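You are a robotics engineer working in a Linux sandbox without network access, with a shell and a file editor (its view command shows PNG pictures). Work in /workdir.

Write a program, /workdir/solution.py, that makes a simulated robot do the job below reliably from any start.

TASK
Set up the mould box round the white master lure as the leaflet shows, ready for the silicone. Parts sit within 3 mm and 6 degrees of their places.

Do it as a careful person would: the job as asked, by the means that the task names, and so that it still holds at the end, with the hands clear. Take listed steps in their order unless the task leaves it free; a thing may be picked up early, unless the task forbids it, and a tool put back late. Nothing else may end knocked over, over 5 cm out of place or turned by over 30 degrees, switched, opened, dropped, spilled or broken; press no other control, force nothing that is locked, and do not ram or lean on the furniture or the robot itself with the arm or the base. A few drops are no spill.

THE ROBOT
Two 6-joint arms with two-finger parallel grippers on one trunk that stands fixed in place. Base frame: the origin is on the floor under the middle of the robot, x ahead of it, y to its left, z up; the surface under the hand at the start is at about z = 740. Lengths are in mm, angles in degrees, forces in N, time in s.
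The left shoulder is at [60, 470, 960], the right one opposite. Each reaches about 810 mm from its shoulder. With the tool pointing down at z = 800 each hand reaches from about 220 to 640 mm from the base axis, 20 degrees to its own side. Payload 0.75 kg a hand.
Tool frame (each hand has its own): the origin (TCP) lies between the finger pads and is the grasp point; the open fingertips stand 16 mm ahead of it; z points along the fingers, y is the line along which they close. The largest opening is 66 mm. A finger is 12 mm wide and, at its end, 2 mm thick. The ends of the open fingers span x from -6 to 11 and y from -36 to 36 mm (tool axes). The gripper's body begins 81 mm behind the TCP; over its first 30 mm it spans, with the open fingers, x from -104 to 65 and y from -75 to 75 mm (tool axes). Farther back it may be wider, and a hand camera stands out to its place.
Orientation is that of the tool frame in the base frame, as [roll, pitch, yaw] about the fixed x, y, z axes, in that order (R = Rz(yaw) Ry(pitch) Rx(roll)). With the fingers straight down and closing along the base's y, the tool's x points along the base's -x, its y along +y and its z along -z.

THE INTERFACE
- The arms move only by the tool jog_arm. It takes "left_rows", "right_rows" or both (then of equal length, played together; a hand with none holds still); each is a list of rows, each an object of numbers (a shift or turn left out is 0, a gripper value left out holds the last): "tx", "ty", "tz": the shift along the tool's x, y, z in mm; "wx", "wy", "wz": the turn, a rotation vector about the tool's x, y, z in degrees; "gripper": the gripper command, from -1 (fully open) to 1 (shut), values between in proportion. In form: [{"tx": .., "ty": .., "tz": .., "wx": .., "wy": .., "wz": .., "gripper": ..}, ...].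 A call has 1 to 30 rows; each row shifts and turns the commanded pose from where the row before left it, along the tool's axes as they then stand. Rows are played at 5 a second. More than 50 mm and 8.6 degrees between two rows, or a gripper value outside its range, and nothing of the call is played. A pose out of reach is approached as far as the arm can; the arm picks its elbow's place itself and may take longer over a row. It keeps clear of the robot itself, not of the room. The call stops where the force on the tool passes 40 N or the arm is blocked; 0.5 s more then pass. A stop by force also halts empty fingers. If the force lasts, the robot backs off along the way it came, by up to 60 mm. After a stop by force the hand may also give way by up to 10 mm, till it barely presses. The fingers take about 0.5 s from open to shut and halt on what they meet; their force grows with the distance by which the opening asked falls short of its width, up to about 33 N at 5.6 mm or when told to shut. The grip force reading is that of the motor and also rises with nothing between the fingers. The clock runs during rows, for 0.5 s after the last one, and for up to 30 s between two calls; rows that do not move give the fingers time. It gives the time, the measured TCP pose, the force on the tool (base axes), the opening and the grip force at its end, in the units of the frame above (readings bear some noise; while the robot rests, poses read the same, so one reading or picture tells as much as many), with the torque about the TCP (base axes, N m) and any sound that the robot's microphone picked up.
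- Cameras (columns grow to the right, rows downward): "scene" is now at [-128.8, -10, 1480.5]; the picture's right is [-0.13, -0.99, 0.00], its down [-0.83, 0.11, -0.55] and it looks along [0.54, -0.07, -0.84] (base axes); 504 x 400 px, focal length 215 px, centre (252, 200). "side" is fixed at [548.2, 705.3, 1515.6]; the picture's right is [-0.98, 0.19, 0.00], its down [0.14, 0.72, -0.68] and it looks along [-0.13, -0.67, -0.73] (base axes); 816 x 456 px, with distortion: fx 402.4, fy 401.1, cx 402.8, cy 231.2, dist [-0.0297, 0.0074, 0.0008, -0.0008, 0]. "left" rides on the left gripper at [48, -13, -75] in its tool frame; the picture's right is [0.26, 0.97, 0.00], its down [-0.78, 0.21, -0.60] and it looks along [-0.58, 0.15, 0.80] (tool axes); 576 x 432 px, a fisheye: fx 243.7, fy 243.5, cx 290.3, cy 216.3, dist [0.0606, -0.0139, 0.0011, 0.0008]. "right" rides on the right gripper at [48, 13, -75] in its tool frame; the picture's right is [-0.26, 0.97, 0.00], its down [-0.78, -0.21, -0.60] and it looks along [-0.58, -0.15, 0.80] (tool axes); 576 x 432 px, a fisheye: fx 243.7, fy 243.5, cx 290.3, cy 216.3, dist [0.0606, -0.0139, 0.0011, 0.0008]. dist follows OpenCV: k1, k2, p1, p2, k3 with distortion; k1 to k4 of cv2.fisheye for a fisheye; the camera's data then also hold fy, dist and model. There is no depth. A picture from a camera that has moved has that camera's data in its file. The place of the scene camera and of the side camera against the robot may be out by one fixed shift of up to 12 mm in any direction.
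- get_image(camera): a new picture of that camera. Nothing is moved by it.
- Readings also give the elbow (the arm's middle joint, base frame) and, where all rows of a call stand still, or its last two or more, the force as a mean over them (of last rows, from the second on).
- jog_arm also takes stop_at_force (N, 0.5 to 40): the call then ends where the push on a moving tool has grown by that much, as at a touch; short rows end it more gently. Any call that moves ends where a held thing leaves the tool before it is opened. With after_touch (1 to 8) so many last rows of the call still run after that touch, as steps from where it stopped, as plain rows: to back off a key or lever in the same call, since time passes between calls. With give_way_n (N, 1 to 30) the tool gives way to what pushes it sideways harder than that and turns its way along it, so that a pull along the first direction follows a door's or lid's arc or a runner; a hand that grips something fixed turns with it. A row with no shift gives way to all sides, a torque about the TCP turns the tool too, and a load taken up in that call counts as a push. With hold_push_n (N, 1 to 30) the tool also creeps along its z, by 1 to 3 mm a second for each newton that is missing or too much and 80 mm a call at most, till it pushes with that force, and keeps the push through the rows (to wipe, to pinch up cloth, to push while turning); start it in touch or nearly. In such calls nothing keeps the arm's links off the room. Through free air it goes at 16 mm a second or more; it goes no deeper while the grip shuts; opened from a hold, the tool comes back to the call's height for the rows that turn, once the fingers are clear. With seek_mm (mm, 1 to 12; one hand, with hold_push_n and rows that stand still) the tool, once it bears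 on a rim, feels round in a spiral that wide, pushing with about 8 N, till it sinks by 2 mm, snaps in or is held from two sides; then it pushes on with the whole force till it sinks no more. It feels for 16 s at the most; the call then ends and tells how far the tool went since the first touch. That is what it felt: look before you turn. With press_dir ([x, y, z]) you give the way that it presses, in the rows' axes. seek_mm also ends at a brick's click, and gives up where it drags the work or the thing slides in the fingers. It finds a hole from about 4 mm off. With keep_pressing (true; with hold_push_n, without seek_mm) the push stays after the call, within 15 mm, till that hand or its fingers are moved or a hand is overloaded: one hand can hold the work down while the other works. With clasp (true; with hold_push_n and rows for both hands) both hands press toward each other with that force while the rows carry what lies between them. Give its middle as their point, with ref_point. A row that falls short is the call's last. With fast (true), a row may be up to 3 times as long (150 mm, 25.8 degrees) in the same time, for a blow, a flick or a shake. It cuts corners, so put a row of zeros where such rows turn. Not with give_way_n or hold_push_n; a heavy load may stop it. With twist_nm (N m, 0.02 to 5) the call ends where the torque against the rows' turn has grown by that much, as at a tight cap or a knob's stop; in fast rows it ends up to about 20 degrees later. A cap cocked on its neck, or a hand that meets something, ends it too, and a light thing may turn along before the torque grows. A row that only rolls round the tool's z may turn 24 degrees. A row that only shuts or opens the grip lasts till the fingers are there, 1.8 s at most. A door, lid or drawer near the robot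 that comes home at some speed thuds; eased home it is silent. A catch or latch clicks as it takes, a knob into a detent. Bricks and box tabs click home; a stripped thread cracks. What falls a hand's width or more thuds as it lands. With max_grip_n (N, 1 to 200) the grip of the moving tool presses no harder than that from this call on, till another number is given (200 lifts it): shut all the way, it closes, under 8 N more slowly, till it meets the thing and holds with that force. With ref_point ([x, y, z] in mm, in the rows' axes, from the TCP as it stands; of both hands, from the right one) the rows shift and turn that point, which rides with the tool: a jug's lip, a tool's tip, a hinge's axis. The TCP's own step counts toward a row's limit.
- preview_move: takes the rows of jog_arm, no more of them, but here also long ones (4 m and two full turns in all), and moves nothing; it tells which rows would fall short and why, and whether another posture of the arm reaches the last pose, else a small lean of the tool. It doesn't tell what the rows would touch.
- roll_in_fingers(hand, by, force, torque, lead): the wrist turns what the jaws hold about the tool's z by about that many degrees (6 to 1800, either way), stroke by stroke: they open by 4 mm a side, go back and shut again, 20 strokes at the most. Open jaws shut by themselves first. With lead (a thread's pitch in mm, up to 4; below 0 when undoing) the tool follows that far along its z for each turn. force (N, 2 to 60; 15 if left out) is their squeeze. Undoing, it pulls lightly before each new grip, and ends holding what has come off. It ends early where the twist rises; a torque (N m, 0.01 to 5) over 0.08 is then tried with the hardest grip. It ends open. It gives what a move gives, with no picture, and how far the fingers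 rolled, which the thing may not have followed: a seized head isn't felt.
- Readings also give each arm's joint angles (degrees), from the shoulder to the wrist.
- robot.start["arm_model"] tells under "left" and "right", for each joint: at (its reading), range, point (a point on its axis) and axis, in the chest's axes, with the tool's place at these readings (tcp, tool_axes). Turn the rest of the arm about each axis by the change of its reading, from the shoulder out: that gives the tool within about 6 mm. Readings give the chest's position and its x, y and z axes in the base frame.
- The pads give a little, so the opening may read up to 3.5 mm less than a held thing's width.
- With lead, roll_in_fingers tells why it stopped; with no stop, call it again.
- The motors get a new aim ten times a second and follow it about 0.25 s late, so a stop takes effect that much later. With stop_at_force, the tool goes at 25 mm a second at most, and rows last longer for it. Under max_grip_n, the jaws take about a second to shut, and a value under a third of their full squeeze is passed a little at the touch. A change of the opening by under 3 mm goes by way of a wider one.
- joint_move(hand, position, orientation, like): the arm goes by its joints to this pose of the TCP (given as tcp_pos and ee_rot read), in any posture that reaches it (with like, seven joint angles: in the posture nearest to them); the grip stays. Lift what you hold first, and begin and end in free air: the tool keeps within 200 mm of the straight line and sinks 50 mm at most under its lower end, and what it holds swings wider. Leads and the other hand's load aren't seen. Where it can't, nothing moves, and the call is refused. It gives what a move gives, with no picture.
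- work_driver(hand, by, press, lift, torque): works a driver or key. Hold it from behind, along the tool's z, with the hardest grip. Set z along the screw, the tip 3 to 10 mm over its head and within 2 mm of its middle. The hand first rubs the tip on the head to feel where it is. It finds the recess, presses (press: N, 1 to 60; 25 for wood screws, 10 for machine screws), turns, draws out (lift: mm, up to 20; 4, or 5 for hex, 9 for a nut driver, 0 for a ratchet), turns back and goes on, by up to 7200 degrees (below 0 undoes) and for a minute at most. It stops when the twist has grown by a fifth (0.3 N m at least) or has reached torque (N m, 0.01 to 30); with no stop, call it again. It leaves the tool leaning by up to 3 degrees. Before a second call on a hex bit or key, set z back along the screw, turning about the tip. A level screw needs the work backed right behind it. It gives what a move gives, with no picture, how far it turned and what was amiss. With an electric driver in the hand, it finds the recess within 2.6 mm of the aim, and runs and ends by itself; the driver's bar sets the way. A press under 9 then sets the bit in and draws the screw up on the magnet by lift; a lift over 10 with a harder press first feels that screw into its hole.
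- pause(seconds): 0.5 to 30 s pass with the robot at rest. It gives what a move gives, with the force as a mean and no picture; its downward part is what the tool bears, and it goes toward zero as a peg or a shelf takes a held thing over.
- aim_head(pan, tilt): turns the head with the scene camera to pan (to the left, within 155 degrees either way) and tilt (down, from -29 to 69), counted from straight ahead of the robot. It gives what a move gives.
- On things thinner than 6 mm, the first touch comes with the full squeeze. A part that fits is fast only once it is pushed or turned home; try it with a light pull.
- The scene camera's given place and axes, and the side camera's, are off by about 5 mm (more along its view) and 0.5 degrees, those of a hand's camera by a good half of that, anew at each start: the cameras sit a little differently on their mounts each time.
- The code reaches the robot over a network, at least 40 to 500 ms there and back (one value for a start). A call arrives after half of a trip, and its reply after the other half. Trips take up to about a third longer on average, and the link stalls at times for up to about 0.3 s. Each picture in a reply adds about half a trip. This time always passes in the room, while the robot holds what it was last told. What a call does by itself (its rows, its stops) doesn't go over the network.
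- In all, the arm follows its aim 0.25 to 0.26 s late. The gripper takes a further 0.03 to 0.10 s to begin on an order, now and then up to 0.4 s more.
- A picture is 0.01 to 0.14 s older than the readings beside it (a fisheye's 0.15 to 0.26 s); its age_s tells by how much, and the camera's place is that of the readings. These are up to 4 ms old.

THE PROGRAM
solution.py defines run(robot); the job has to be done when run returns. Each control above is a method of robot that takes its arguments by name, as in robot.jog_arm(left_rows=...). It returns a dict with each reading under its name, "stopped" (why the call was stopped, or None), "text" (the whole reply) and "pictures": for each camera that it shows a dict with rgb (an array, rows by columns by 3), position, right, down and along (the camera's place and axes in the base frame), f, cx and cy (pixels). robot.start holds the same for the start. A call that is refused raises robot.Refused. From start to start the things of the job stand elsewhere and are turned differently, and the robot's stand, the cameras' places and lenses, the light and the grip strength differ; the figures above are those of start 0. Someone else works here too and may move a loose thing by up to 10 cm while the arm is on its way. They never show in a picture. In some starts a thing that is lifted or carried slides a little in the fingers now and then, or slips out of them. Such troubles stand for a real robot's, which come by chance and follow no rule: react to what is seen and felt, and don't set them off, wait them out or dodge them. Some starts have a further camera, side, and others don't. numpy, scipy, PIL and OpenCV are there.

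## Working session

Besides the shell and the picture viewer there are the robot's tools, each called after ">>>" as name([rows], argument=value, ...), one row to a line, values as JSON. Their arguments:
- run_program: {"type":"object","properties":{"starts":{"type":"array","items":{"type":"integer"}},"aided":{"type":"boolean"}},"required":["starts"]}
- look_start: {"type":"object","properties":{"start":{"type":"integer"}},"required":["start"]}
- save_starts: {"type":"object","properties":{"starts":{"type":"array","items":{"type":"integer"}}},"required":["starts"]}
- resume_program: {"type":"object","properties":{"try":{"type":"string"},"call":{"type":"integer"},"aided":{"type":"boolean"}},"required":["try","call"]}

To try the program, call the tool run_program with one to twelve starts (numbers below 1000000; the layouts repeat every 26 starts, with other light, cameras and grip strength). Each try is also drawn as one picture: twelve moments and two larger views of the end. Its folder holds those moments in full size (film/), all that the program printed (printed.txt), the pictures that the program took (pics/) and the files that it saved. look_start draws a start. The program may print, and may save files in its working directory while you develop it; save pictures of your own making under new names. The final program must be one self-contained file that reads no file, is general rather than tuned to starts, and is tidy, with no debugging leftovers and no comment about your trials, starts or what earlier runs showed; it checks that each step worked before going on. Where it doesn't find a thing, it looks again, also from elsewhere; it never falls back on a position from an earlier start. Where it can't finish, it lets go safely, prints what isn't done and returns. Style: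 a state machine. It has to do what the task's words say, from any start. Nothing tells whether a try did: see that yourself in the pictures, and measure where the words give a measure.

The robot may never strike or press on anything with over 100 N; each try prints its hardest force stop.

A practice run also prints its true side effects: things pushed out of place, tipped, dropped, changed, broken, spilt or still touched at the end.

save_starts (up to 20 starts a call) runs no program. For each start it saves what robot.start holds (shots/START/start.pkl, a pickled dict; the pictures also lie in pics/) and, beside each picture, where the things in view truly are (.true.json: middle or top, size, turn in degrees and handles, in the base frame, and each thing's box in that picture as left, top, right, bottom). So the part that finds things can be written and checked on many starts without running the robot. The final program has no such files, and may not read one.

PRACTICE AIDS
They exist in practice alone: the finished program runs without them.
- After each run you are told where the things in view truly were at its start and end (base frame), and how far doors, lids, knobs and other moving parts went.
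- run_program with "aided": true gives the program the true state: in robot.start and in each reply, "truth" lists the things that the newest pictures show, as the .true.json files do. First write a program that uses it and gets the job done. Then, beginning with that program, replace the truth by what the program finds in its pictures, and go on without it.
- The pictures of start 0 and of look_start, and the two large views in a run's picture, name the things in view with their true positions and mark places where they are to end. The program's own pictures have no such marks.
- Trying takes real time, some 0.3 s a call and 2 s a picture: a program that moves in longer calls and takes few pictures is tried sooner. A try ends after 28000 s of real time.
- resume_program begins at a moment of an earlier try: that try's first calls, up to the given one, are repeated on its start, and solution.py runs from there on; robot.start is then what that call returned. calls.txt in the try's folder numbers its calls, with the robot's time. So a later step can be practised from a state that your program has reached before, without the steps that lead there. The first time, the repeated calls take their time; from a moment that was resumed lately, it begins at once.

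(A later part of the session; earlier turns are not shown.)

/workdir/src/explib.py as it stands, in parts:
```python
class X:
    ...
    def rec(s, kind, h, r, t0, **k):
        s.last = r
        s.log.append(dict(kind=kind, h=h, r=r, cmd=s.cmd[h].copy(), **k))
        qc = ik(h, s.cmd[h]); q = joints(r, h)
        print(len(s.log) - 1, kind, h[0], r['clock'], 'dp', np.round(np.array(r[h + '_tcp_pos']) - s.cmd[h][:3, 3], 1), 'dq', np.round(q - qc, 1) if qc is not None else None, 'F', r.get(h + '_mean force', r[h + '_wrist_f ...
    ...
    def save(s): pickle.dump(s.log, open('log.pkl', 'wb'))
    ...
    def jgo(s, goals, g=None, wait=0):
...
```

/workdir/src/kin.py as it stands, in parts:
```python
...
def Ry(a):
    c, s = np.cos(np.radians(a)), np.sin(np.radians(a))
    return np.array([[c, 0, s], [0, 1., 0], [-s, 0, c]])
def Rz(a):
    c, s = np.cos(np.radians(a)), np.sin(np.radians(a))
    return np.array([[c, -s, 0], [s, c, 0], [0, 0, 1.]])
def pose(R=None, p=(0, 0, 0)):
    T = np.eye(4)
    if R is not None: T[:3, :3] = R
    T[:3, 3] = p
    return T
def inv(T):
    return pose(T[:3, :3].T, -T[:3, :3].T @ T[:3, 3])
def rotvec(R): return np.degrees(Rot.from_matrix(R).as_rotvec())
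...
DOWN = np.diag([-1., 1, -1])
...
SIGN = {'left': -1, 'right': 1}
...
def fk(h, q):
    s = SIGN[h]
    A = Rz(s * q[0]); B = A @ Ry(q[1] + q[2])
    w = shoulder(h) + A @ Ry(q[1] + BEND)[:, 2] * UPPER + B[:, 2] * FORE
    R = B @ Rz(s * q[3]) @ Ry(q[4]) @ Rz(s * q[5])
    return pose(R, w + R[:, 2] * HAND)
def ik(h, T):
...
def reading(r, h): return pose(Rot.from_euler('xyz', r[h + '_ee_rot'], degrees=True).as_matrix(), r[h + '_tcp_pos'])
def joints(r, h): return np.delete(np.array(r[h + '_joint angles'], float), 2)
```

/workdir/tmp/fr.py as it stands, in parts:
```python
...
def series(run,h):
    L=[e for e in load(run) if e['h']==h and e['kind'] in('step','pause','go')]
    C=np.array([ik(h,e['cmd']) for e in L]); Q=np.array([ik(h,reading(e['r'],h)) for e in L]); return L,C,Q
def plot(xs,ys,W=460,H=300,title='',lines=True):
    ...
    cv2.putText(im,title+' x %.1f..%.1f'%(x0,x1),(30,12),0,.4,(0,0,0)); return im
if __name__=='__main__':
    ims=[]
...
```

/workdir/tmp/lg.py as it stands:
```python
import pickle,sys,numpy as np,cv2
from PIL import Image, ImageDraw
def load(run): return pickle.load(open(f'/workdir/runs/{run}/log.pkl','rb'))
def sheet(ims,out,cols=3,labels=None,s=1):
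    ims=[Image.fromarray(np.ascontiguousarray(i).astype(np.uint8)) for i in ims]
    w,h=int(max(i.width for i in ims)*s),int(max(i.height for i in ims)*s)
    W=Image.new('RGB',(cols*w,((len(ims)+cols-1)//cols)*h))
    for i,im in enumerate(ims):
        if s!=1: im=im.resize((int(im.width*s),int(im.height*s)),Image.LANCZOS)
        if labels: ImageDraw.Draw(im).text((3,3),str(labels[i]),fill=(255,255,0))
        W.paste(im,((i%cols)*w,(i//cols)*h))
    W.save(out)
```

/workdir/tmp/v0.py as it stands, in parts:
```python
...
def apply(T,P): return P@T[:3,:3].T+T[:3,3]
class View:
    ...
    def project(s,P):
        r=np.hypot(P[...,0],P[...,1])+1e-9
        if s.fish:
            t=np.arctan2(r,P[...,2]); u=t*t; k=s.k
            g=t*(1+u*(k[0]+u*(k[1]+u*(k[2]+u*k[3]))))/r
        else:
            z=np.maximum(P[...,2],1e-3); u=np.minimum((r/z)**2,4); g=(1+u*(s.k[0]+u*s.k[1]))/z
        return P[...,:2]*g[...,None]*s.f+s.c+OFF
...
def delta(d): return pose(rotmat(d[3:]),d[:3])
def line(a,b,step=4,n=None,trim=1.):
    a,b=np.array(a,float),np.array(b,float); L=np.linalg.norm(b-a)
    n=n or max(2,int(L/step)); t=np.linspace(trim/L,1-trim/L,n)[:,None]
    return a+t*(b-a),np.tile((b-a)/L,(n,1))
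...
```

View /workdir/tmp/a.png

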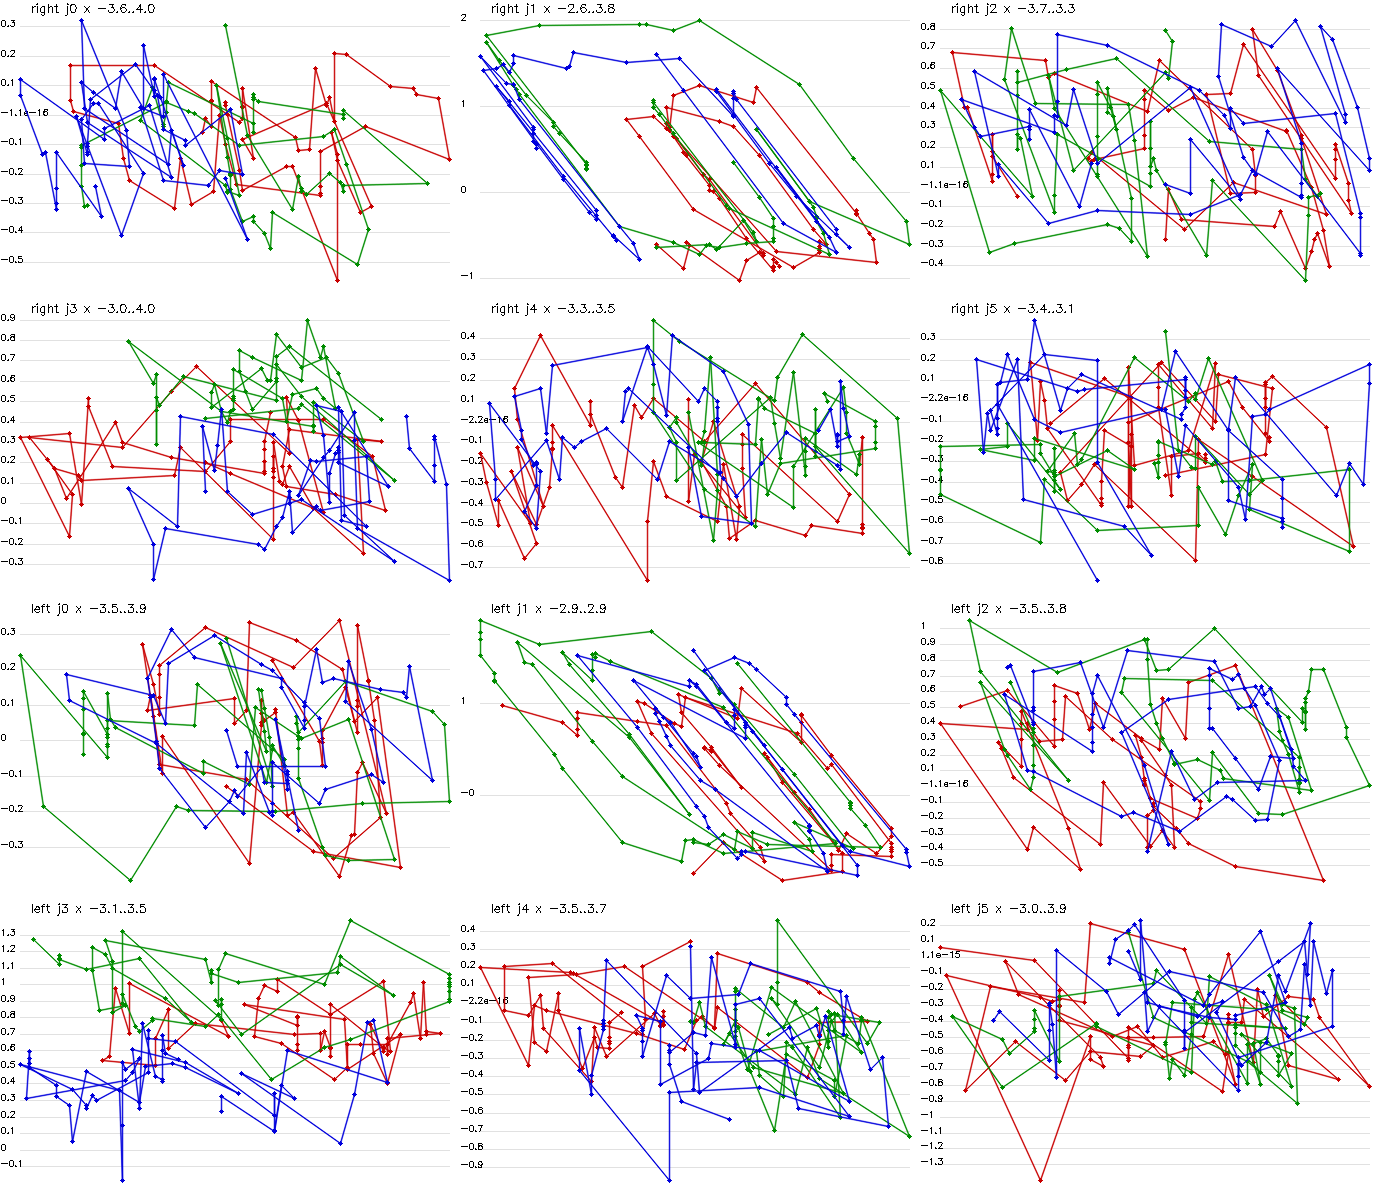

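```bash
cd /workdir/tmp; cat > fr2.py <<'E'
from fr import *
L,C,Q=series('006_start0','right'); J=np.array([joints(e['r'],'right') for e in L])
for i in list(range(10,42)):
    e=L[i]; print(e['kind'][:2],e.get('n','-'),e.get('w','-'),'%.1f'%e['r']['clock'],'dc',C[i]-C[i-1],'dJ',J[i]-J[i-1],'J-C',J[i]-C[i],'Q-J',Q[i]-J[i])
print(L[20]['r']['text'][:900])
E
python3 fr2.py | sed 's/  */ /g'
```

```text
st 4 0 14.4 dc [-0.1 -0.8 0.2 -1.5 -1.5 0.2] dJ [ 0. 0. 0. -1.4 -1. 0.3] J-C [-0.01 0.14 -0.41 0.35 0.17 -0.36] Q-J [-0.05 0.01 0.01 -0.02 0.01 0.04]
st 1 0 15.2 dc [ 0.1 -0.1 -0.1 0.4 -0.8 1.5] dJ [-0.1 0. 0. 0.3 -1. 1. ] J-C [-0.21 0.24 -0.31 0.25 -0.03 -0.86] Q-J [ 0.05 -0.03 0.09 -0.08 -0.07 0.07]
st 4 0 16.6 dc [ 0.4 -0.4 -0.2 0.4 -0.8 0.05] dJ [ 0.3 0. 0.1 0.3 -0.6 0.7] J-C [-0.31 0.64 -0.01 0.15 0.17 -0.21] Q-J [-0.02 -0.01 0.01 -0.01 -0.06 0.02]
st 2 0 17.7 dc [ 0.2 1.5 -0.4 0.05 -0.2 0.8 ] dJ [ 0.1 0.2 -0.1 0.1 -0.3 0.5] J-C [-0.41 -0.66 0.29 0.2 0.07 -0.51] Q-J [ 0.1 -0.02 -0. -0.09 -0.05 0.14]
st 2 0 18.6 dc [-0.8 1.5 0. 1.5 -0.1 1.5] dJ [-0.4 1.4 0. 1.5 0. 1.3] J-C [-0.01 -0.76 0.29 0.2 0.17 -0.71] Q-J [ 0.05 -0.04 -0.01 -0.06 -0.09 -0.01]
st 2 2 20.0 dc [-1.5 -0.05 -1.5 0.1 -0.2 -0.4 ] dJ [-1.6 0.2 -1.3 0.2 -0.6 0. ] J-C [-0.11 -0.51 0.49 0.3 -0.23 -0.31] Q-J [ 0.03 -0.03 -0.04 -0.03 -0.09 0.18]
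st 4 0 21.4 dc [ 0.2 -0.05 -0.4 1.5 -0.1 -0.8 ] dJ [ 0.1 0. -0.5 1.1 0. -0.4] J-C [-0.21 -0.46 0.39 -0.1 -0.13 0.09] Q-J [ 0.06 -0.01 -0. -0.08 -0.14 0.03]
st 4 0 22.8 dc [-0.2 -0.2 -0.4 -0. -0.4 -0.1] dJ [ 0.1 0. -0.3 0.3 -0.2 -0.2] J-C [ 0.09 -0.26 0.49 0.2 0.07 -0.01] Q-J [-0. 0.02 0. -0.07 -0.04 0.1 ]
pa - - 23.9 dc [0. 0. 0. 0. 0. 0.] dJ [-0.1 0. -0.1 0. 0. 0. ] J-C [-0.01 -0.26 0.39 0.2 0.07 -0.01] Q-J [ 0.03 0.02 0.05 0.03 -0.04 -0.02]
pa - - 27.5 dc [0. 0. 0. 0. 0. 0.] dJ [ 0. 0. -0.1 0. 0. 0. ] J-C [-0.01 -0.26 0.29 0.2 0.07 -0.01] Q-J [ 0.04 0.05 -0.03 -0.03 0.03 0.02]
pa - - 34.1 dc [0. 0. 0. 0. 0. 0.] dJ [ 0. 0. -0.1 0. -0.1 0. ] J-C [-0.01 -0.26 0.19 0.2 -0.03 -0.01] Q-J [-0. 0.01 0. -0.04 0.01 0.09]
st 4 0 35.5 dc [-0.05 0. -0.8 -0. -0.8 -0. ] dJ [-0.1 0.1 -0.9 0.1 -0.3 -0.2] J-C [-0.06 -0.16 0.09 0.3 0.47 -0.21] Q-J [ 0.03 -0.08 0.05 0. -0.06 0.04]
st 2 2 36.8 dc [-1.5 -1.5 -0.05 0.1 -0.4 0.05] dJ [-1.3 -0.1 0. -0.1 -0.7 0. ] J-C [ 0.14 1.24 0.14 0.1 0.17 -0.26] Q-J [ 0.03 -0.02 -0.01 0.01 -0.01 0.08]
st 1 0 37.6 dc [-1.5 -0.05 -0.05 0.05 0.05 -0. ] dJ [-1.5 -0.3 0. 0.1 -0.1 0. ] J-C [ 0.14 0.99 0.19 0.15 0.02 -0.26] Q-J [ 0.03 0.05 -0.04 -0.06 -0.01 0.05]
st 2 0 38.6 dc [ 0. -0.8 0.05 0.1 0.4 -0.4 ] dJ [-0.1 -0.5 0. 0.1 0. -0.2] J-C [ 0.04 1.29 0.14 0.15 -0.38 -0.06] Q-J [ 0.01 -0.05 0.04 0.03 -0.03 0.02]
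st 4 2 40.4 dc [ 0.05 -0.4 1.5 0.4 -0.4 -0. ] dJ [ 0. -0.6 1.2 0.3 -0.2 -0.1] J-C [-0.01 1.09 -0.16 0.05 -0.18 -0.16] Q-J [ 0.02 0.04 -0.05 -0.07 0.05 0.13]
st 4 0 41.8 dc [ 0.8 -0.05 0.8 0.8 0.2 -0.2 ] dJ [ 0.8 -0.3 0.9 0.5 -0.1 0. ] J-C [-0.01 0.84 -0.06 -0.25 -0.48 0.04] Q-J [-0.02 -0.1 0.08 0. -0.01 0.05]
st 4 2 43.6 dc [ 0.1 0. 1.5 -0.1 -0.8 -1.5] dJ [ 0. -0.1 1.4 0.5 -0.4 -1.7] J-C [-0.11 0.74 -0.16 0.35 -0.08 -0.16] Q-J [-0.04 0.02 0.02 -0.03 -0.08 0.05]
st 1 0 44.4 dc [ 0.1 -0.05 -0.4 0.4 0.1 0. ] dJ [ 0. 0. 0. 0.3 -0.1 -0.1] J-C [-0.21 0.79 0.24 0.25 -0.28 -0.26] Q-J [-0.02 0.02 0.01 0.05 -0.01 0.05]
st 4 2 46.2 dc [ 0.8 -0. 0. -1.5 0.2 0.05] dJ [ 0.7 0. 0. -1.4 0.1 -0.2] J-C [-0.31 0.79 0.24 0.35 -0.38 -0.51] Q-J [-0.01 -0.04 0.02 0.01 -0.12 -0.01]
st 1 0 47.0 dc [ 0.1 -0.2 -0.4 -0.1 0. -0. ] dJ [ 0.3 -0.1 -0.1 -0.2 0. 0.4] J-C [-0.11 0.89 0.54 0.25 -0.38 -0.11] Q-J [-0.04 -0. 0.05 -0.07 0. 0.12]
st 4 0 48.6 dc [ 0.2 -0.4 -0.4 0.05 0.4 -1.5 ] dJ [ 0. -0.4 -0.2 0. 0.2 -1.4] J-C [-0.31 0.89 0.74 0.2 -0.58 -0.01] Q-J [ 0. -0.04 0.06 -0.12 -0.08 0.2 ]
st 1 0 49.4 dc [0.4 0.2 0.1 0.8 0.2 0.1] dJ [ 0.4 0. -0.1 0.7 0.2 -0.1] J-C [-0.31 0.69 0.54 0.1 -0.58 -0.21] Q-J [ 0.05 -0.03 0.03 -0.05 -0.01 0.01]
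st 1 2 50.6 dc [ 0.1 0.8 1.5 0.8 -0.4 0.05] dJ [0.4 0. 0.7 0.7 0. 0.2] J-C [-0.01 -0.11 -0.26 -0. -0.18 -0.06] Q-J [ 0.01 -0.08 0.13 -0.03 -0.06 0.15]
st 2 0 51.5 dc [ 0.1 1.5 -0.05 -0.2 0.4 0.05] dJ [0. 0.7 0.2 0.1 0.1 0.1] J-C [-0.11 -0.91 -0.01 0.3 -0.48 -0.01] Q-J [ 0.01 0.04 -0.06 -0.07 -0.02 0.01]
st 1 0 52.5 dc [ 0.2 0.4 0. -0.8 0.2 0.05] dJ [ 0.1 0.6 0. -0.6 0.5 -0.2] J-C [-0.21 -0.71 -0.01 0.5 -0.18 -0.26] Q-J [-0.03 0.02 0.03 -0.09 -0.14 0.12]
st 4 2 54.3 dc [ 1.5 0. -0.2 -1.5 0.05 0.8 ] dJ [ 1.4 0.1 0. -1.6 0.1 0.6] J-C [-0.31 -0.61 0.19 0.4 -0.13 -0.46] Q-J [ 0.03 -0.06 0.03 0.01 -0.01 -0.06]
pa - - 55.4 dc [0. 0. 0. 0. 0. 0.] dJ [0.1 0. 0. 0. 0.1 0. ] J-C [-0.21 -0.61 0.19 0.4 -0.03 -0.46] Q-J [-0.06 -0.03 -0. 0.01 -0.1 -0.05]
pa - - 59.0 dc [0. 0. 0. 0. 0. 0.] dJ [ 0. 0. -0.1 0. 0. 0. ] J-C [-0.21 -0.61 0.09 0.4 -0.03 -0.46] Q-J [-0.03 -0.02 0.05 0.01 -0.07 -0.02]
pa - - 65.6 dc [0. 0. 0. 0. 0. 0.] dJ [ 0. 0.1 -0.1 0. 0. 0. ] J-C [-0.21 -0.51 -0.01 0.4 -0.03 -0.46] Q-J [ 0.09 -0.06 0.05 -0.1 0.01 0.06]
st 1 2 66.8 dc [ 0.8 0.1 -1.5 -0.4 1.5 0.05] dJ [ 1. 0. -0.8 -0.7 0.8 0.3] J-C [-0.01 -0.61 0.69 0.1 -0.73 -0.21] Q-J [-0.03 0.01 0.03 0.06 -0.03 0.06]
st 1 0 67.5 dc [ 1.5 -0.2 -0.2 -1.5 -0. 0.4] dJ [ 1.3 0. -0.4 -1.3 0.3 0.3] J-C [-0.21 -0.41 0.49 0.3 -0.43 -0.31] Q-J [ 0.06 -0.01 -0.01 -0.12 -0.05 0.08]
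clock: 34.1
left_tcp_pos: [336.7, 328.0, 899.2]
left_ee_rot: [179.4, 1.0, 176.8]
left_wrist_force: [4.7, -0.5, -2.6]
left_mean force: [4.6, -2.16, -2.11]
left_torque: [-0.03, -0.1, -0.05]
left_opening: 66.0
left_grasp_force: 0.0
left_joint angles: [27.8, -0.6, 0.0, 123.2, -1.1, 56.8, 25.2]
left_elbow: [110.0, 444.0, 1260.9]
right_tcp_pos: [330.5, -323.9, 886.0]
right_ee_rot: [179.6, -1.4, 178.0]
right_wrist_force: [-1.4, 0.2, 0.4]
right_mean force: [-2.34, -0.71, 0.18]
right_torque: [-0.06, 0.04, 0.02]
right_opening: 66.0
right_grasp_force: 0.0
right_joint angles: [27.7, 1.2, 0.0, 124.0, 1.3, 55.8, 28.9]
right_elbow: [119.3, -439.0, 1259.1]
chest position: [0.1, -0.2, 960.1]
chest axes: [[1.0, 0.0, 0.0], [0.0, 1.0, 0.0], [0.0, 0.0, 1.0]]
head pan, tilt: [-7.3, 56.7]
```

```bash
cd /workdir; cat > src/exp5.py <<'E'
def run(robot):
    x = X(robot); x.rec = lambda kind, h, r, t0, **k: (setattr(x, 'last', r), x.log.append(dict(kind=kind, h=h, r=r, cmd=x.cmd[h].copy(), **k)))
    try: body(x)
    finally: x.save()
def row(d): return dict(zip(('tx', 'ty', 'tz', 'wx', 'wy', 'wz'), map(float, [*d[:3, 3], *rotvec(d[:3, :3])])))
def body(x):
    def m(h, p, az, tilt): return pose(Rz(az * SIGN[h]) @ Ry(-tilt) @ DOWN, (p[0], -SIGN[h] * p[1], p[2]))
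    x.jgo({h: m(h, (330, 330, 980), 0, 0) for h in SIGN})
    x.jgo({h: m(h, (450, 200, 880), 20, 5) for h in SIGN}, wait=2)
    def steps(ds, tag, **k):
        rows = {}
        for h in SIGN:
            q = ik(h, x.cmd[h]); Ts = [x.cmd[h]] + [fk(h, q + d) for d in np.cumsum(ds, 0)]
            rows[h + '_rows'] = [row(inv(a) @ b) for a, b in zip(Ts, Ts[1:])]; x.cmd[h] = Ts[-1]
        r = x.r.jog_arm(**rows, **k)
        for h in SIGN: x.rec('step', h, r, 0, tag=tag)
    I = np.eye(6)
    for i in range(8): steps([I[0] * 0], 'zero')
    for i in range(8): steps([I[5] * .002], 'tiny')
    for s in (1, -1):
        for i in range(16): steps([I[0] * .06 * s], 'j0')
    for s in (1, -1):
        for i in range(16): steps([(I[2] + I[4]) * .1 * s], 'j24')
    for i in range(8): steps([I[0] * .01] * 6, 'j0slow')
    for i in range(8): steps([I[0] * .06] + [I[0] * 0] * 4, 'j0wait')
    for i in range(8): steps([I[0] * .06], 'j0stop', stop_at_force=30)
    for i in range(8): steps([I[5] * 3 * (-1) ** i], 'j5big')
    for i in range(8): steps([I[0] * 1, -I[0] * 1], 'j0back')
E
cat src/kin.py src/explib.py src/exp5.py > solution.py
```

```text
(no output)
```

>>> run_program(starts=[0], aided=true)

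```text
start 0: the program ran to its end; ended at 115 s after 122 calls; force stops 0; side effects: none; picture: runs/007_start0/film.png
truly, at the start (base frame, mm): mould plate middle [434.0, -88.0, 751.0], turned 149.0 degrees; parting bed middle [428.0, 194.0, 757.0], turned -38.0 degrees; master lure middle [657.0, 262.0, 749.0], turned -94.0 degrees; sprue wedge middle [520.0, 436.0, 750.0], turned -47.0 degrees; brass key peg middle [624.0, 387.0, 750.0], turned 13.0 degrees; brass key peg middle [286.0, 145.0, 750.0], turned -148.0 degrees; brass key peg middle [427.0, 386.0, 759.0], turned -154.0 degrees; brass key peg middle [612.0, -20.0, 750.0], turned 73.0 degrees; grooved corner post middle [275.0, -436.0, 771.0], turned -167.0 degrees; grooved corner post middle [651.0, -303.0, 750.0], turned -153.0 degrees; grooved corner post middle [329.0, -302.0, 780.0], turned -87.0 degrees; grooved corner post middle [659.0, -342.0, 771.0], turned 110.0 degrees; long mould wall middle [579.0, -389.0, 777.0], turned -83.0 degrees; long mould wall middle [515.0, -397.0, 777.0], turned -83.0 degrees; short mould wall middle [443.0, -351.0, 777.0], turned -83.0 degrees; short mould wall middle [457.0, -460.0, 777.0], turned -83.0 degrees
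truly, at the end (base frame, mm): mould plate middle [434.0, -88.0, 751.0], turned 149.0 degrees; parting bed middle [428.0, 194.0, 757.0], turned -38.0 degrees; master lure middle [657.0, 262.0, 749.0], turned -94.0 degrees; sprue wedge middle [520.0, 436.0, 750.0], turned -47.0 degrees; brass key peg middle [624.0, 387.0, 750.0], turned 13.0 degrees; brass key peg middle [286.0, 145.0, 750.0], turned -148.0 degrees; brass key peg middle [427.0, 386.0, 759.0], turned -154.0 degrees; brass key peg middle [612.0, -20.0, 750.0], turned 73.0 degrees; grooved corner post middle [275.0, -436.0, 771.0], turned -167.0 degrees; grooved corner post middle [651.0, -303.0, 750.0], turned -153.0 degrees; grooved corner post middle [329.0, -302.0, 780.0], turned -87.0 degrees; grooved corner post middle [659.0, -342.0, 771.0], turned 110.0 degrees; long mould wall middle [579.0, -389.0, 777.0], turned -83.0 degrees; long mould wall middle [515.0, -397.0, 777.0], turned -83.0 degrees; short mould wall middle [443.0, -351.0, 777.0], turned -83.0 degrees; short mould wall middle [457.0, -460.0, 777.0], turned -83.0 degrees
```

```bash
cd /workdir/tmp; cat > fr3.py <<'E'
from fr import *
ims=[]
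for h in SIGN:
  L,C,Q=series('007_start0',h); J=np.array([joints(e['r'],h) for e in L]); t=np.arange(len(L)-1)
  for j in range(6): ims.append(plot([t,t],[np.clip(C[1:,j]-C[1,j],-2,2),np.clip((Q+J)[1:,j]/2-C[1,j],-2,2)],W=700,H=200,title=h+' j%d'%j))
sheet([ims[i//2+6*(i%2)] for i in range(12)],'a.png',2)
E
python3 fr3.py
```

```text
(no output)
```

View /workdir/tmp/a.png

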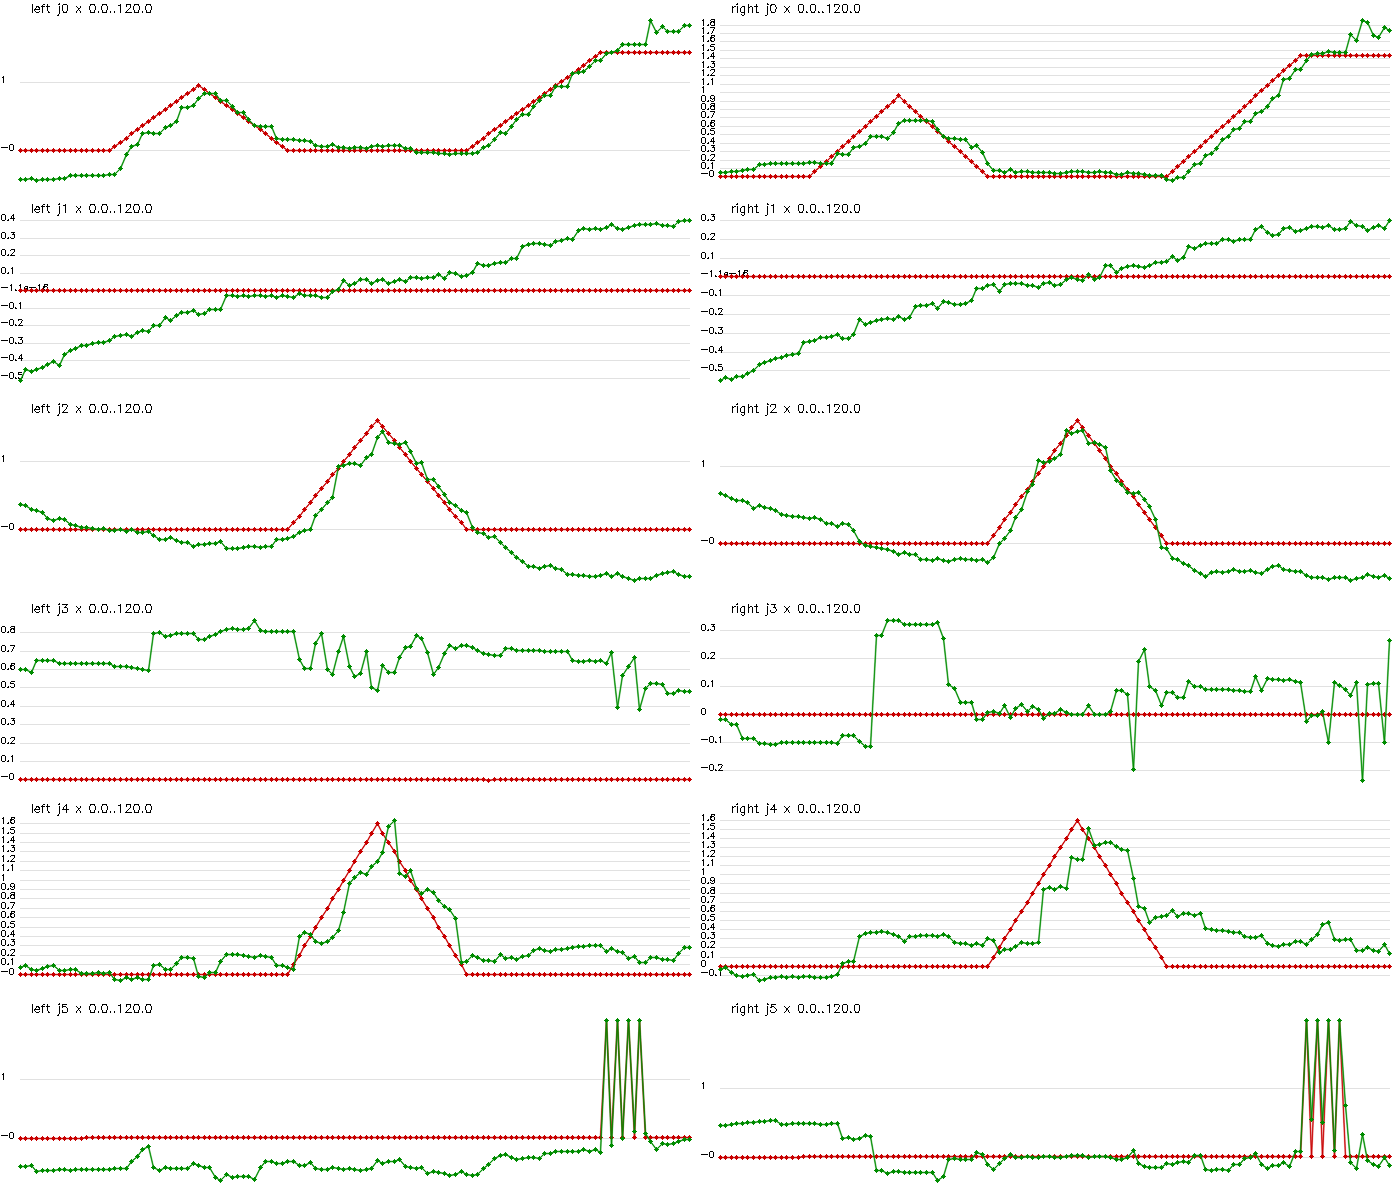

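```bash
cd /workdir/tmp; cat > g2.py <<'E'
from v0 import *
L=[e for e in load('006_start3') if e['kind']=='pic' and e['tag']=='gripper']
br=lambda i:(255*(i/255.)**.55).astype(np.uint8)
ims=[cv2.resize(br(e['pic']['rgb'])[40:400,40:540],None,fx=1.4,fy=1.4,interpolation=cv2.INTER_CUBIC) for e in L if e['h']=='left']
import PIL.Image as I
s=np.array(I.open('/workdir/shots/3/pics/000_side.png'))[:,:,:3]
ims.append(cv2.resize(br(s)[0:180,300:550],None,fx=2.8,fy=2.8,interpolation=cv2.INTER_CUBIC))
sheet(ims,'a.png',2)
E
python3 g2.py
```

```text
(no output)
```

View /workdir/tmp/a.png

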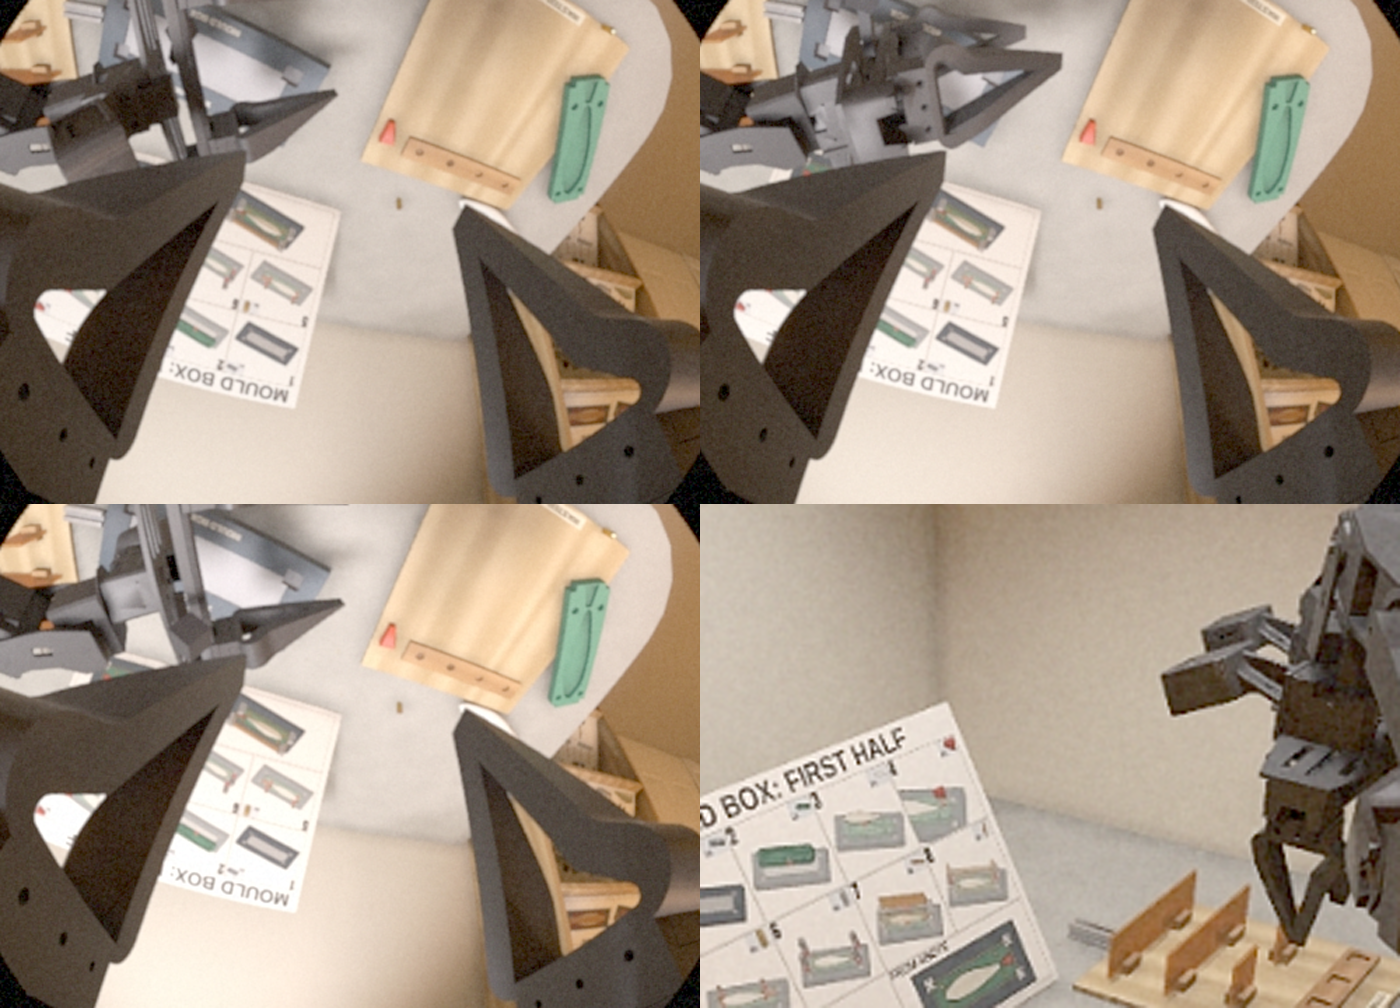

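```bash
cd /workdir/tmp; cat > g3.py <<'E'
from v0 import *
import glob,os
def fpics(run,h):
    L=[e for e in load(run) if e['kind']=='pic' and e['h']==h]
    i=[k for k,e in enumerate(L) if e['tag']=='finger'][0]; return L[i-1:i+3]
if __name__=='__main__':
  br=lambda i:(255*np.minimum(1,i/140.)**.7).astype(np.uint8)
  ims=[]
  for e in [fpics('005_start3','left')[k] for k in (0,2)]:
    z=2.4; im=cv2.resize(br(e['pic']['rgb'])[110:],None,fx=z,fy=z,interpolation=cv2.INTER_CUBIC)
    for x in range(0,576,50): cv2.putText(im,str(x),(int(x*z),12),0,.4,(0,0,255)); cv2.line(im,(int((x+.5)*z),0),(int((x+.5)*z),770),(80,80,255),1) if x%100==0 else 0
    for y in range(150,432,50): cv2.putText(im,str(y),(0,int((y-110)*z)),0,.4,(0,0,255)); cv2.line(im,(0,int((y-110+.5)*z)),(1400,int((y-110+.5)*z)),(80,80,255),1) if y%100==0 else 0
    ims.append(im); print(e['r']['left_opening'])
  sheet(ims,'a.png',1)
E
python3 g3.py
```

```text
65.9
23.0
```

View /workdir/tmp/a.png

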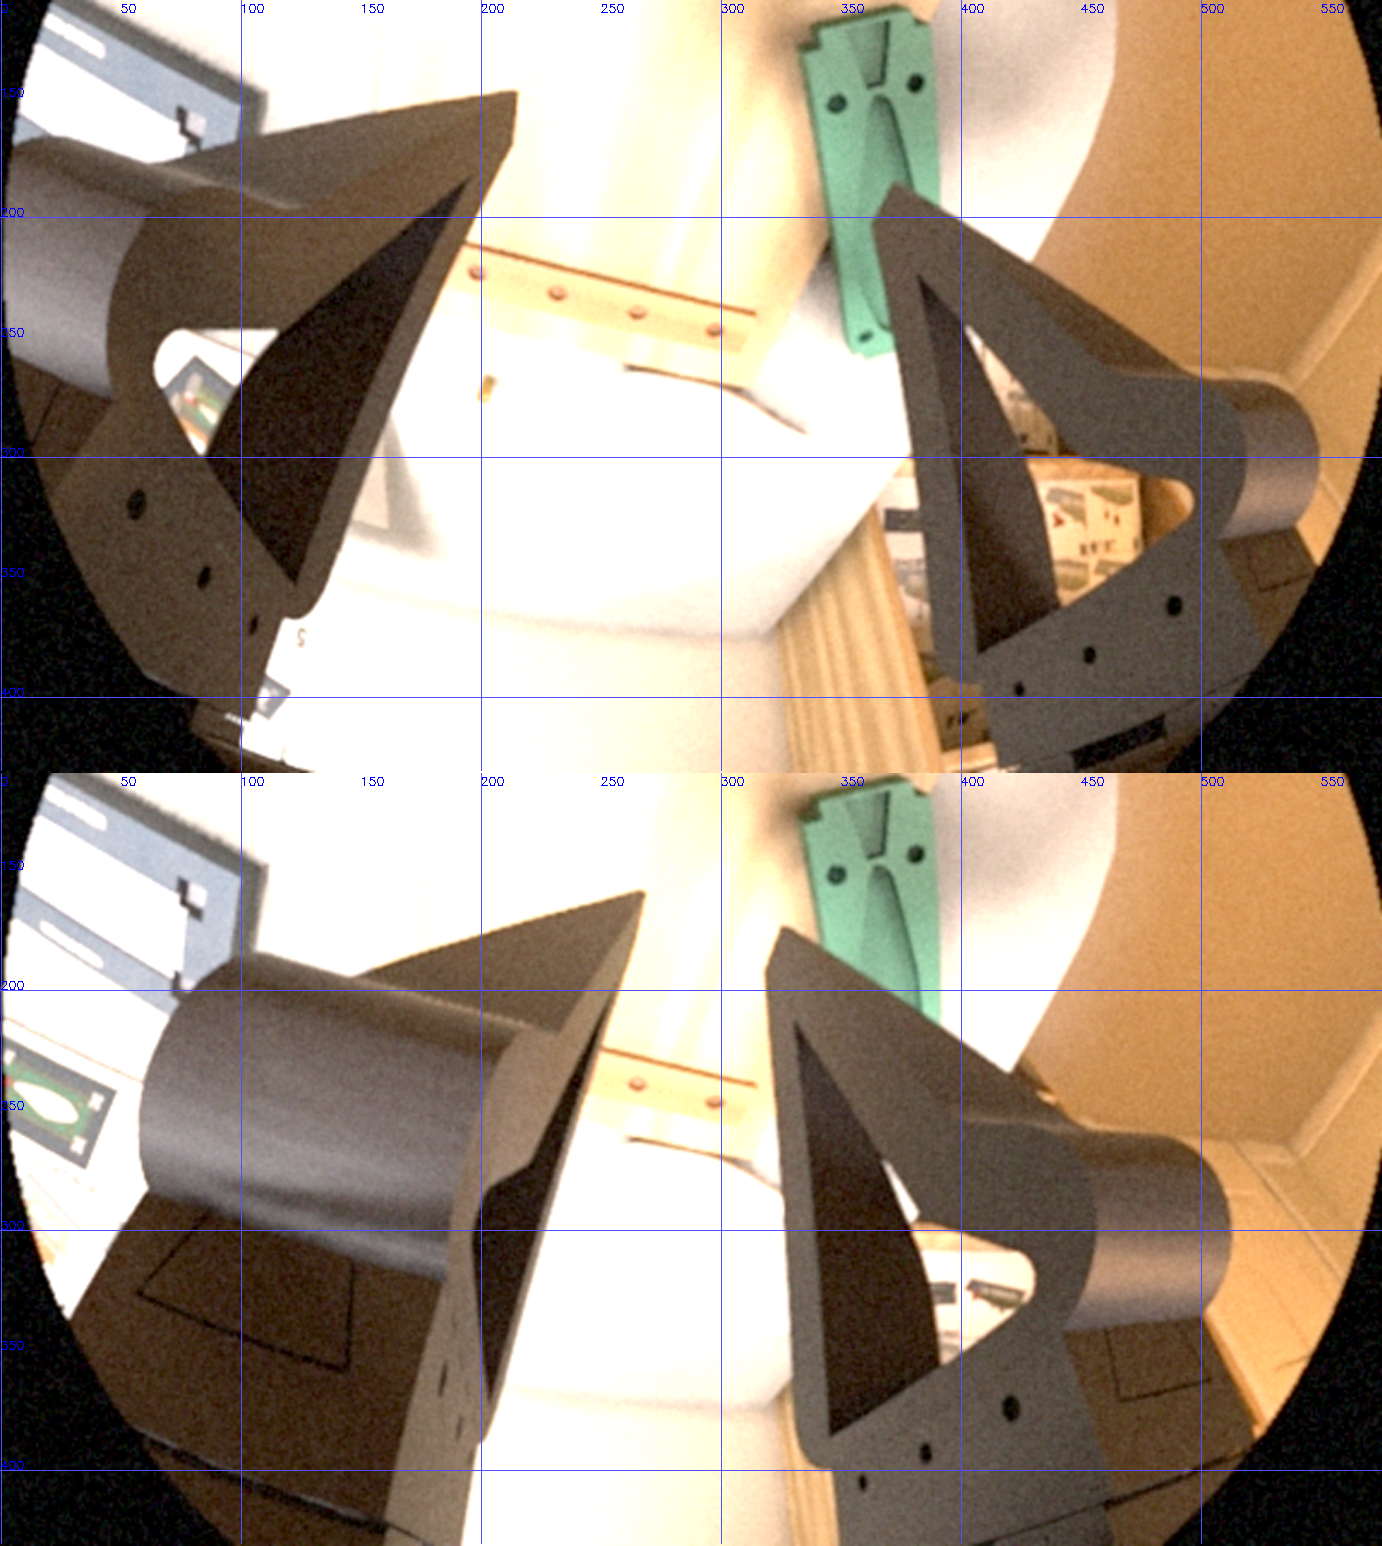

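```bash
cd /workdir/tmp; cat > g4.py <<'E'
from g3 import *
E=fpics('005_start3','left'); v=View(E[0]['pic']); C=inv(reading(E[0]['r'],'left'))@v.T; print(C[:3])
def px(p,k): return np.array([p[0]/2.4-.3,110+(p[1]-773*k)/2.4-.3])
F={'tip+':[(516,91),(892,182),(644,891),(784,927)],'tip-':[(513,146),(874,224),None,(765,970)],'base-':[(322,600),(935,672),(484,1437),(803,1455)],
'apex':[(467,181),(918,275),None,(796,1020)],'hb':[(297,583),(977,652),(491,1405),(830,1435)],'s1':[(137,503),(1174,605),(443,1382),(1011,1408)],'s2':[(204,577),(1089,654),(461,1427),(925,1453)],'s3':[(254,624),(1019,689),None,(862,1482)],
'knee':[(305,208),(1110,370),(560,1032),(960,1122)],'kn_in':[(150,212),(1222,400),(497,1060),(1075,1160)],'kn_low':[(112,398),(1222,540),(447,1280),(1063,1330)],'kn_out':[None,(1297,527),(148,1192),(1203,1312)],'kn_top':[None,(1275,385),(240,955),(1165,1138)],'b_out':[None,(1316,563),(70,1315),None],'b_in':[None,(1268,655),(385,1520),(1105,1503)]}
def P(p,i): s=(-1,1)[i%2]; return np.array([p[0],s*(p[1]+(32.95,11.5)[i//2]),p[2]])
def res(x,names):
    T=C@delta(x[:6]); r=[x[:3]/2.5,x[3:6]/.3]
    for n,p in zip(names,x[6:].reshape(-1,3)):
        w=1 if n in('tip+','tip-','apex','hb','s1','s2','s3') else .15
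        for i,u in enumerate(F[n]):
            if u: r.append(w*2*(v.project(apply(inv(T),P(p,i)))-px(u,i//2)))
        if n=='tip+': r.append([(p[2]-16)*5,(p[0]-6)*2])
        if n=='tip-': r.append([(p[2]-16)*5,(p[0]+6)*2,p[1]*5])
    return np.concatenate(r)
N=list(F); s=least_squares(res,np.r_[np.zeros(6),np.tile([0,5,-20.],len(N))],args=(N,),loss='soft_l1')
print(s.x[:6],(C@delta(s.x[:6]))[:3,3],np.abs(s.fun).mean())
for n,p in zip(N,s.x[6:].reshape(-1,3)): print(n,p)
E
python3 g4.py
```

```text
[[  0.26  -0.77  -0.58  47.37]
 [  0.97   0.21   0.15 -13.13]
 [  0.    -0.6    0.8  -73.8 ]]
[-1.22  1.43  2.45 -0.09  0.08  0.32] [ 44.53 -13.63 -72.69] 0.5554151562605173
tip+ [ 5.37  0.6  16.02]
tip- [-4.2   0.2  15.97]
base- [-31.17   8.12 -54.8 ]
apex [-1.46  2.51 -1.95]
hb [-19.89   7.06 -55.22]
s1 [  9.16   7.81 -62.12]
s2 [ -2.68   7.64 -62.04]
s3 [-14.79   7.69 -62.02]
knee [ 16.64   5.37 -38.66]
kn_in [ 23.76   7.44 -50.2 ]
kn_low [ 16.68   7.64 -59.31]
kn_out [ 16.36  26.22 -59.31]
kn_top [ 21.8   28.08 -43.4 ]
b_out [ 14.07  28.43 -67.04]
b_in [ 15.51   7.9  -71.1 ]
```

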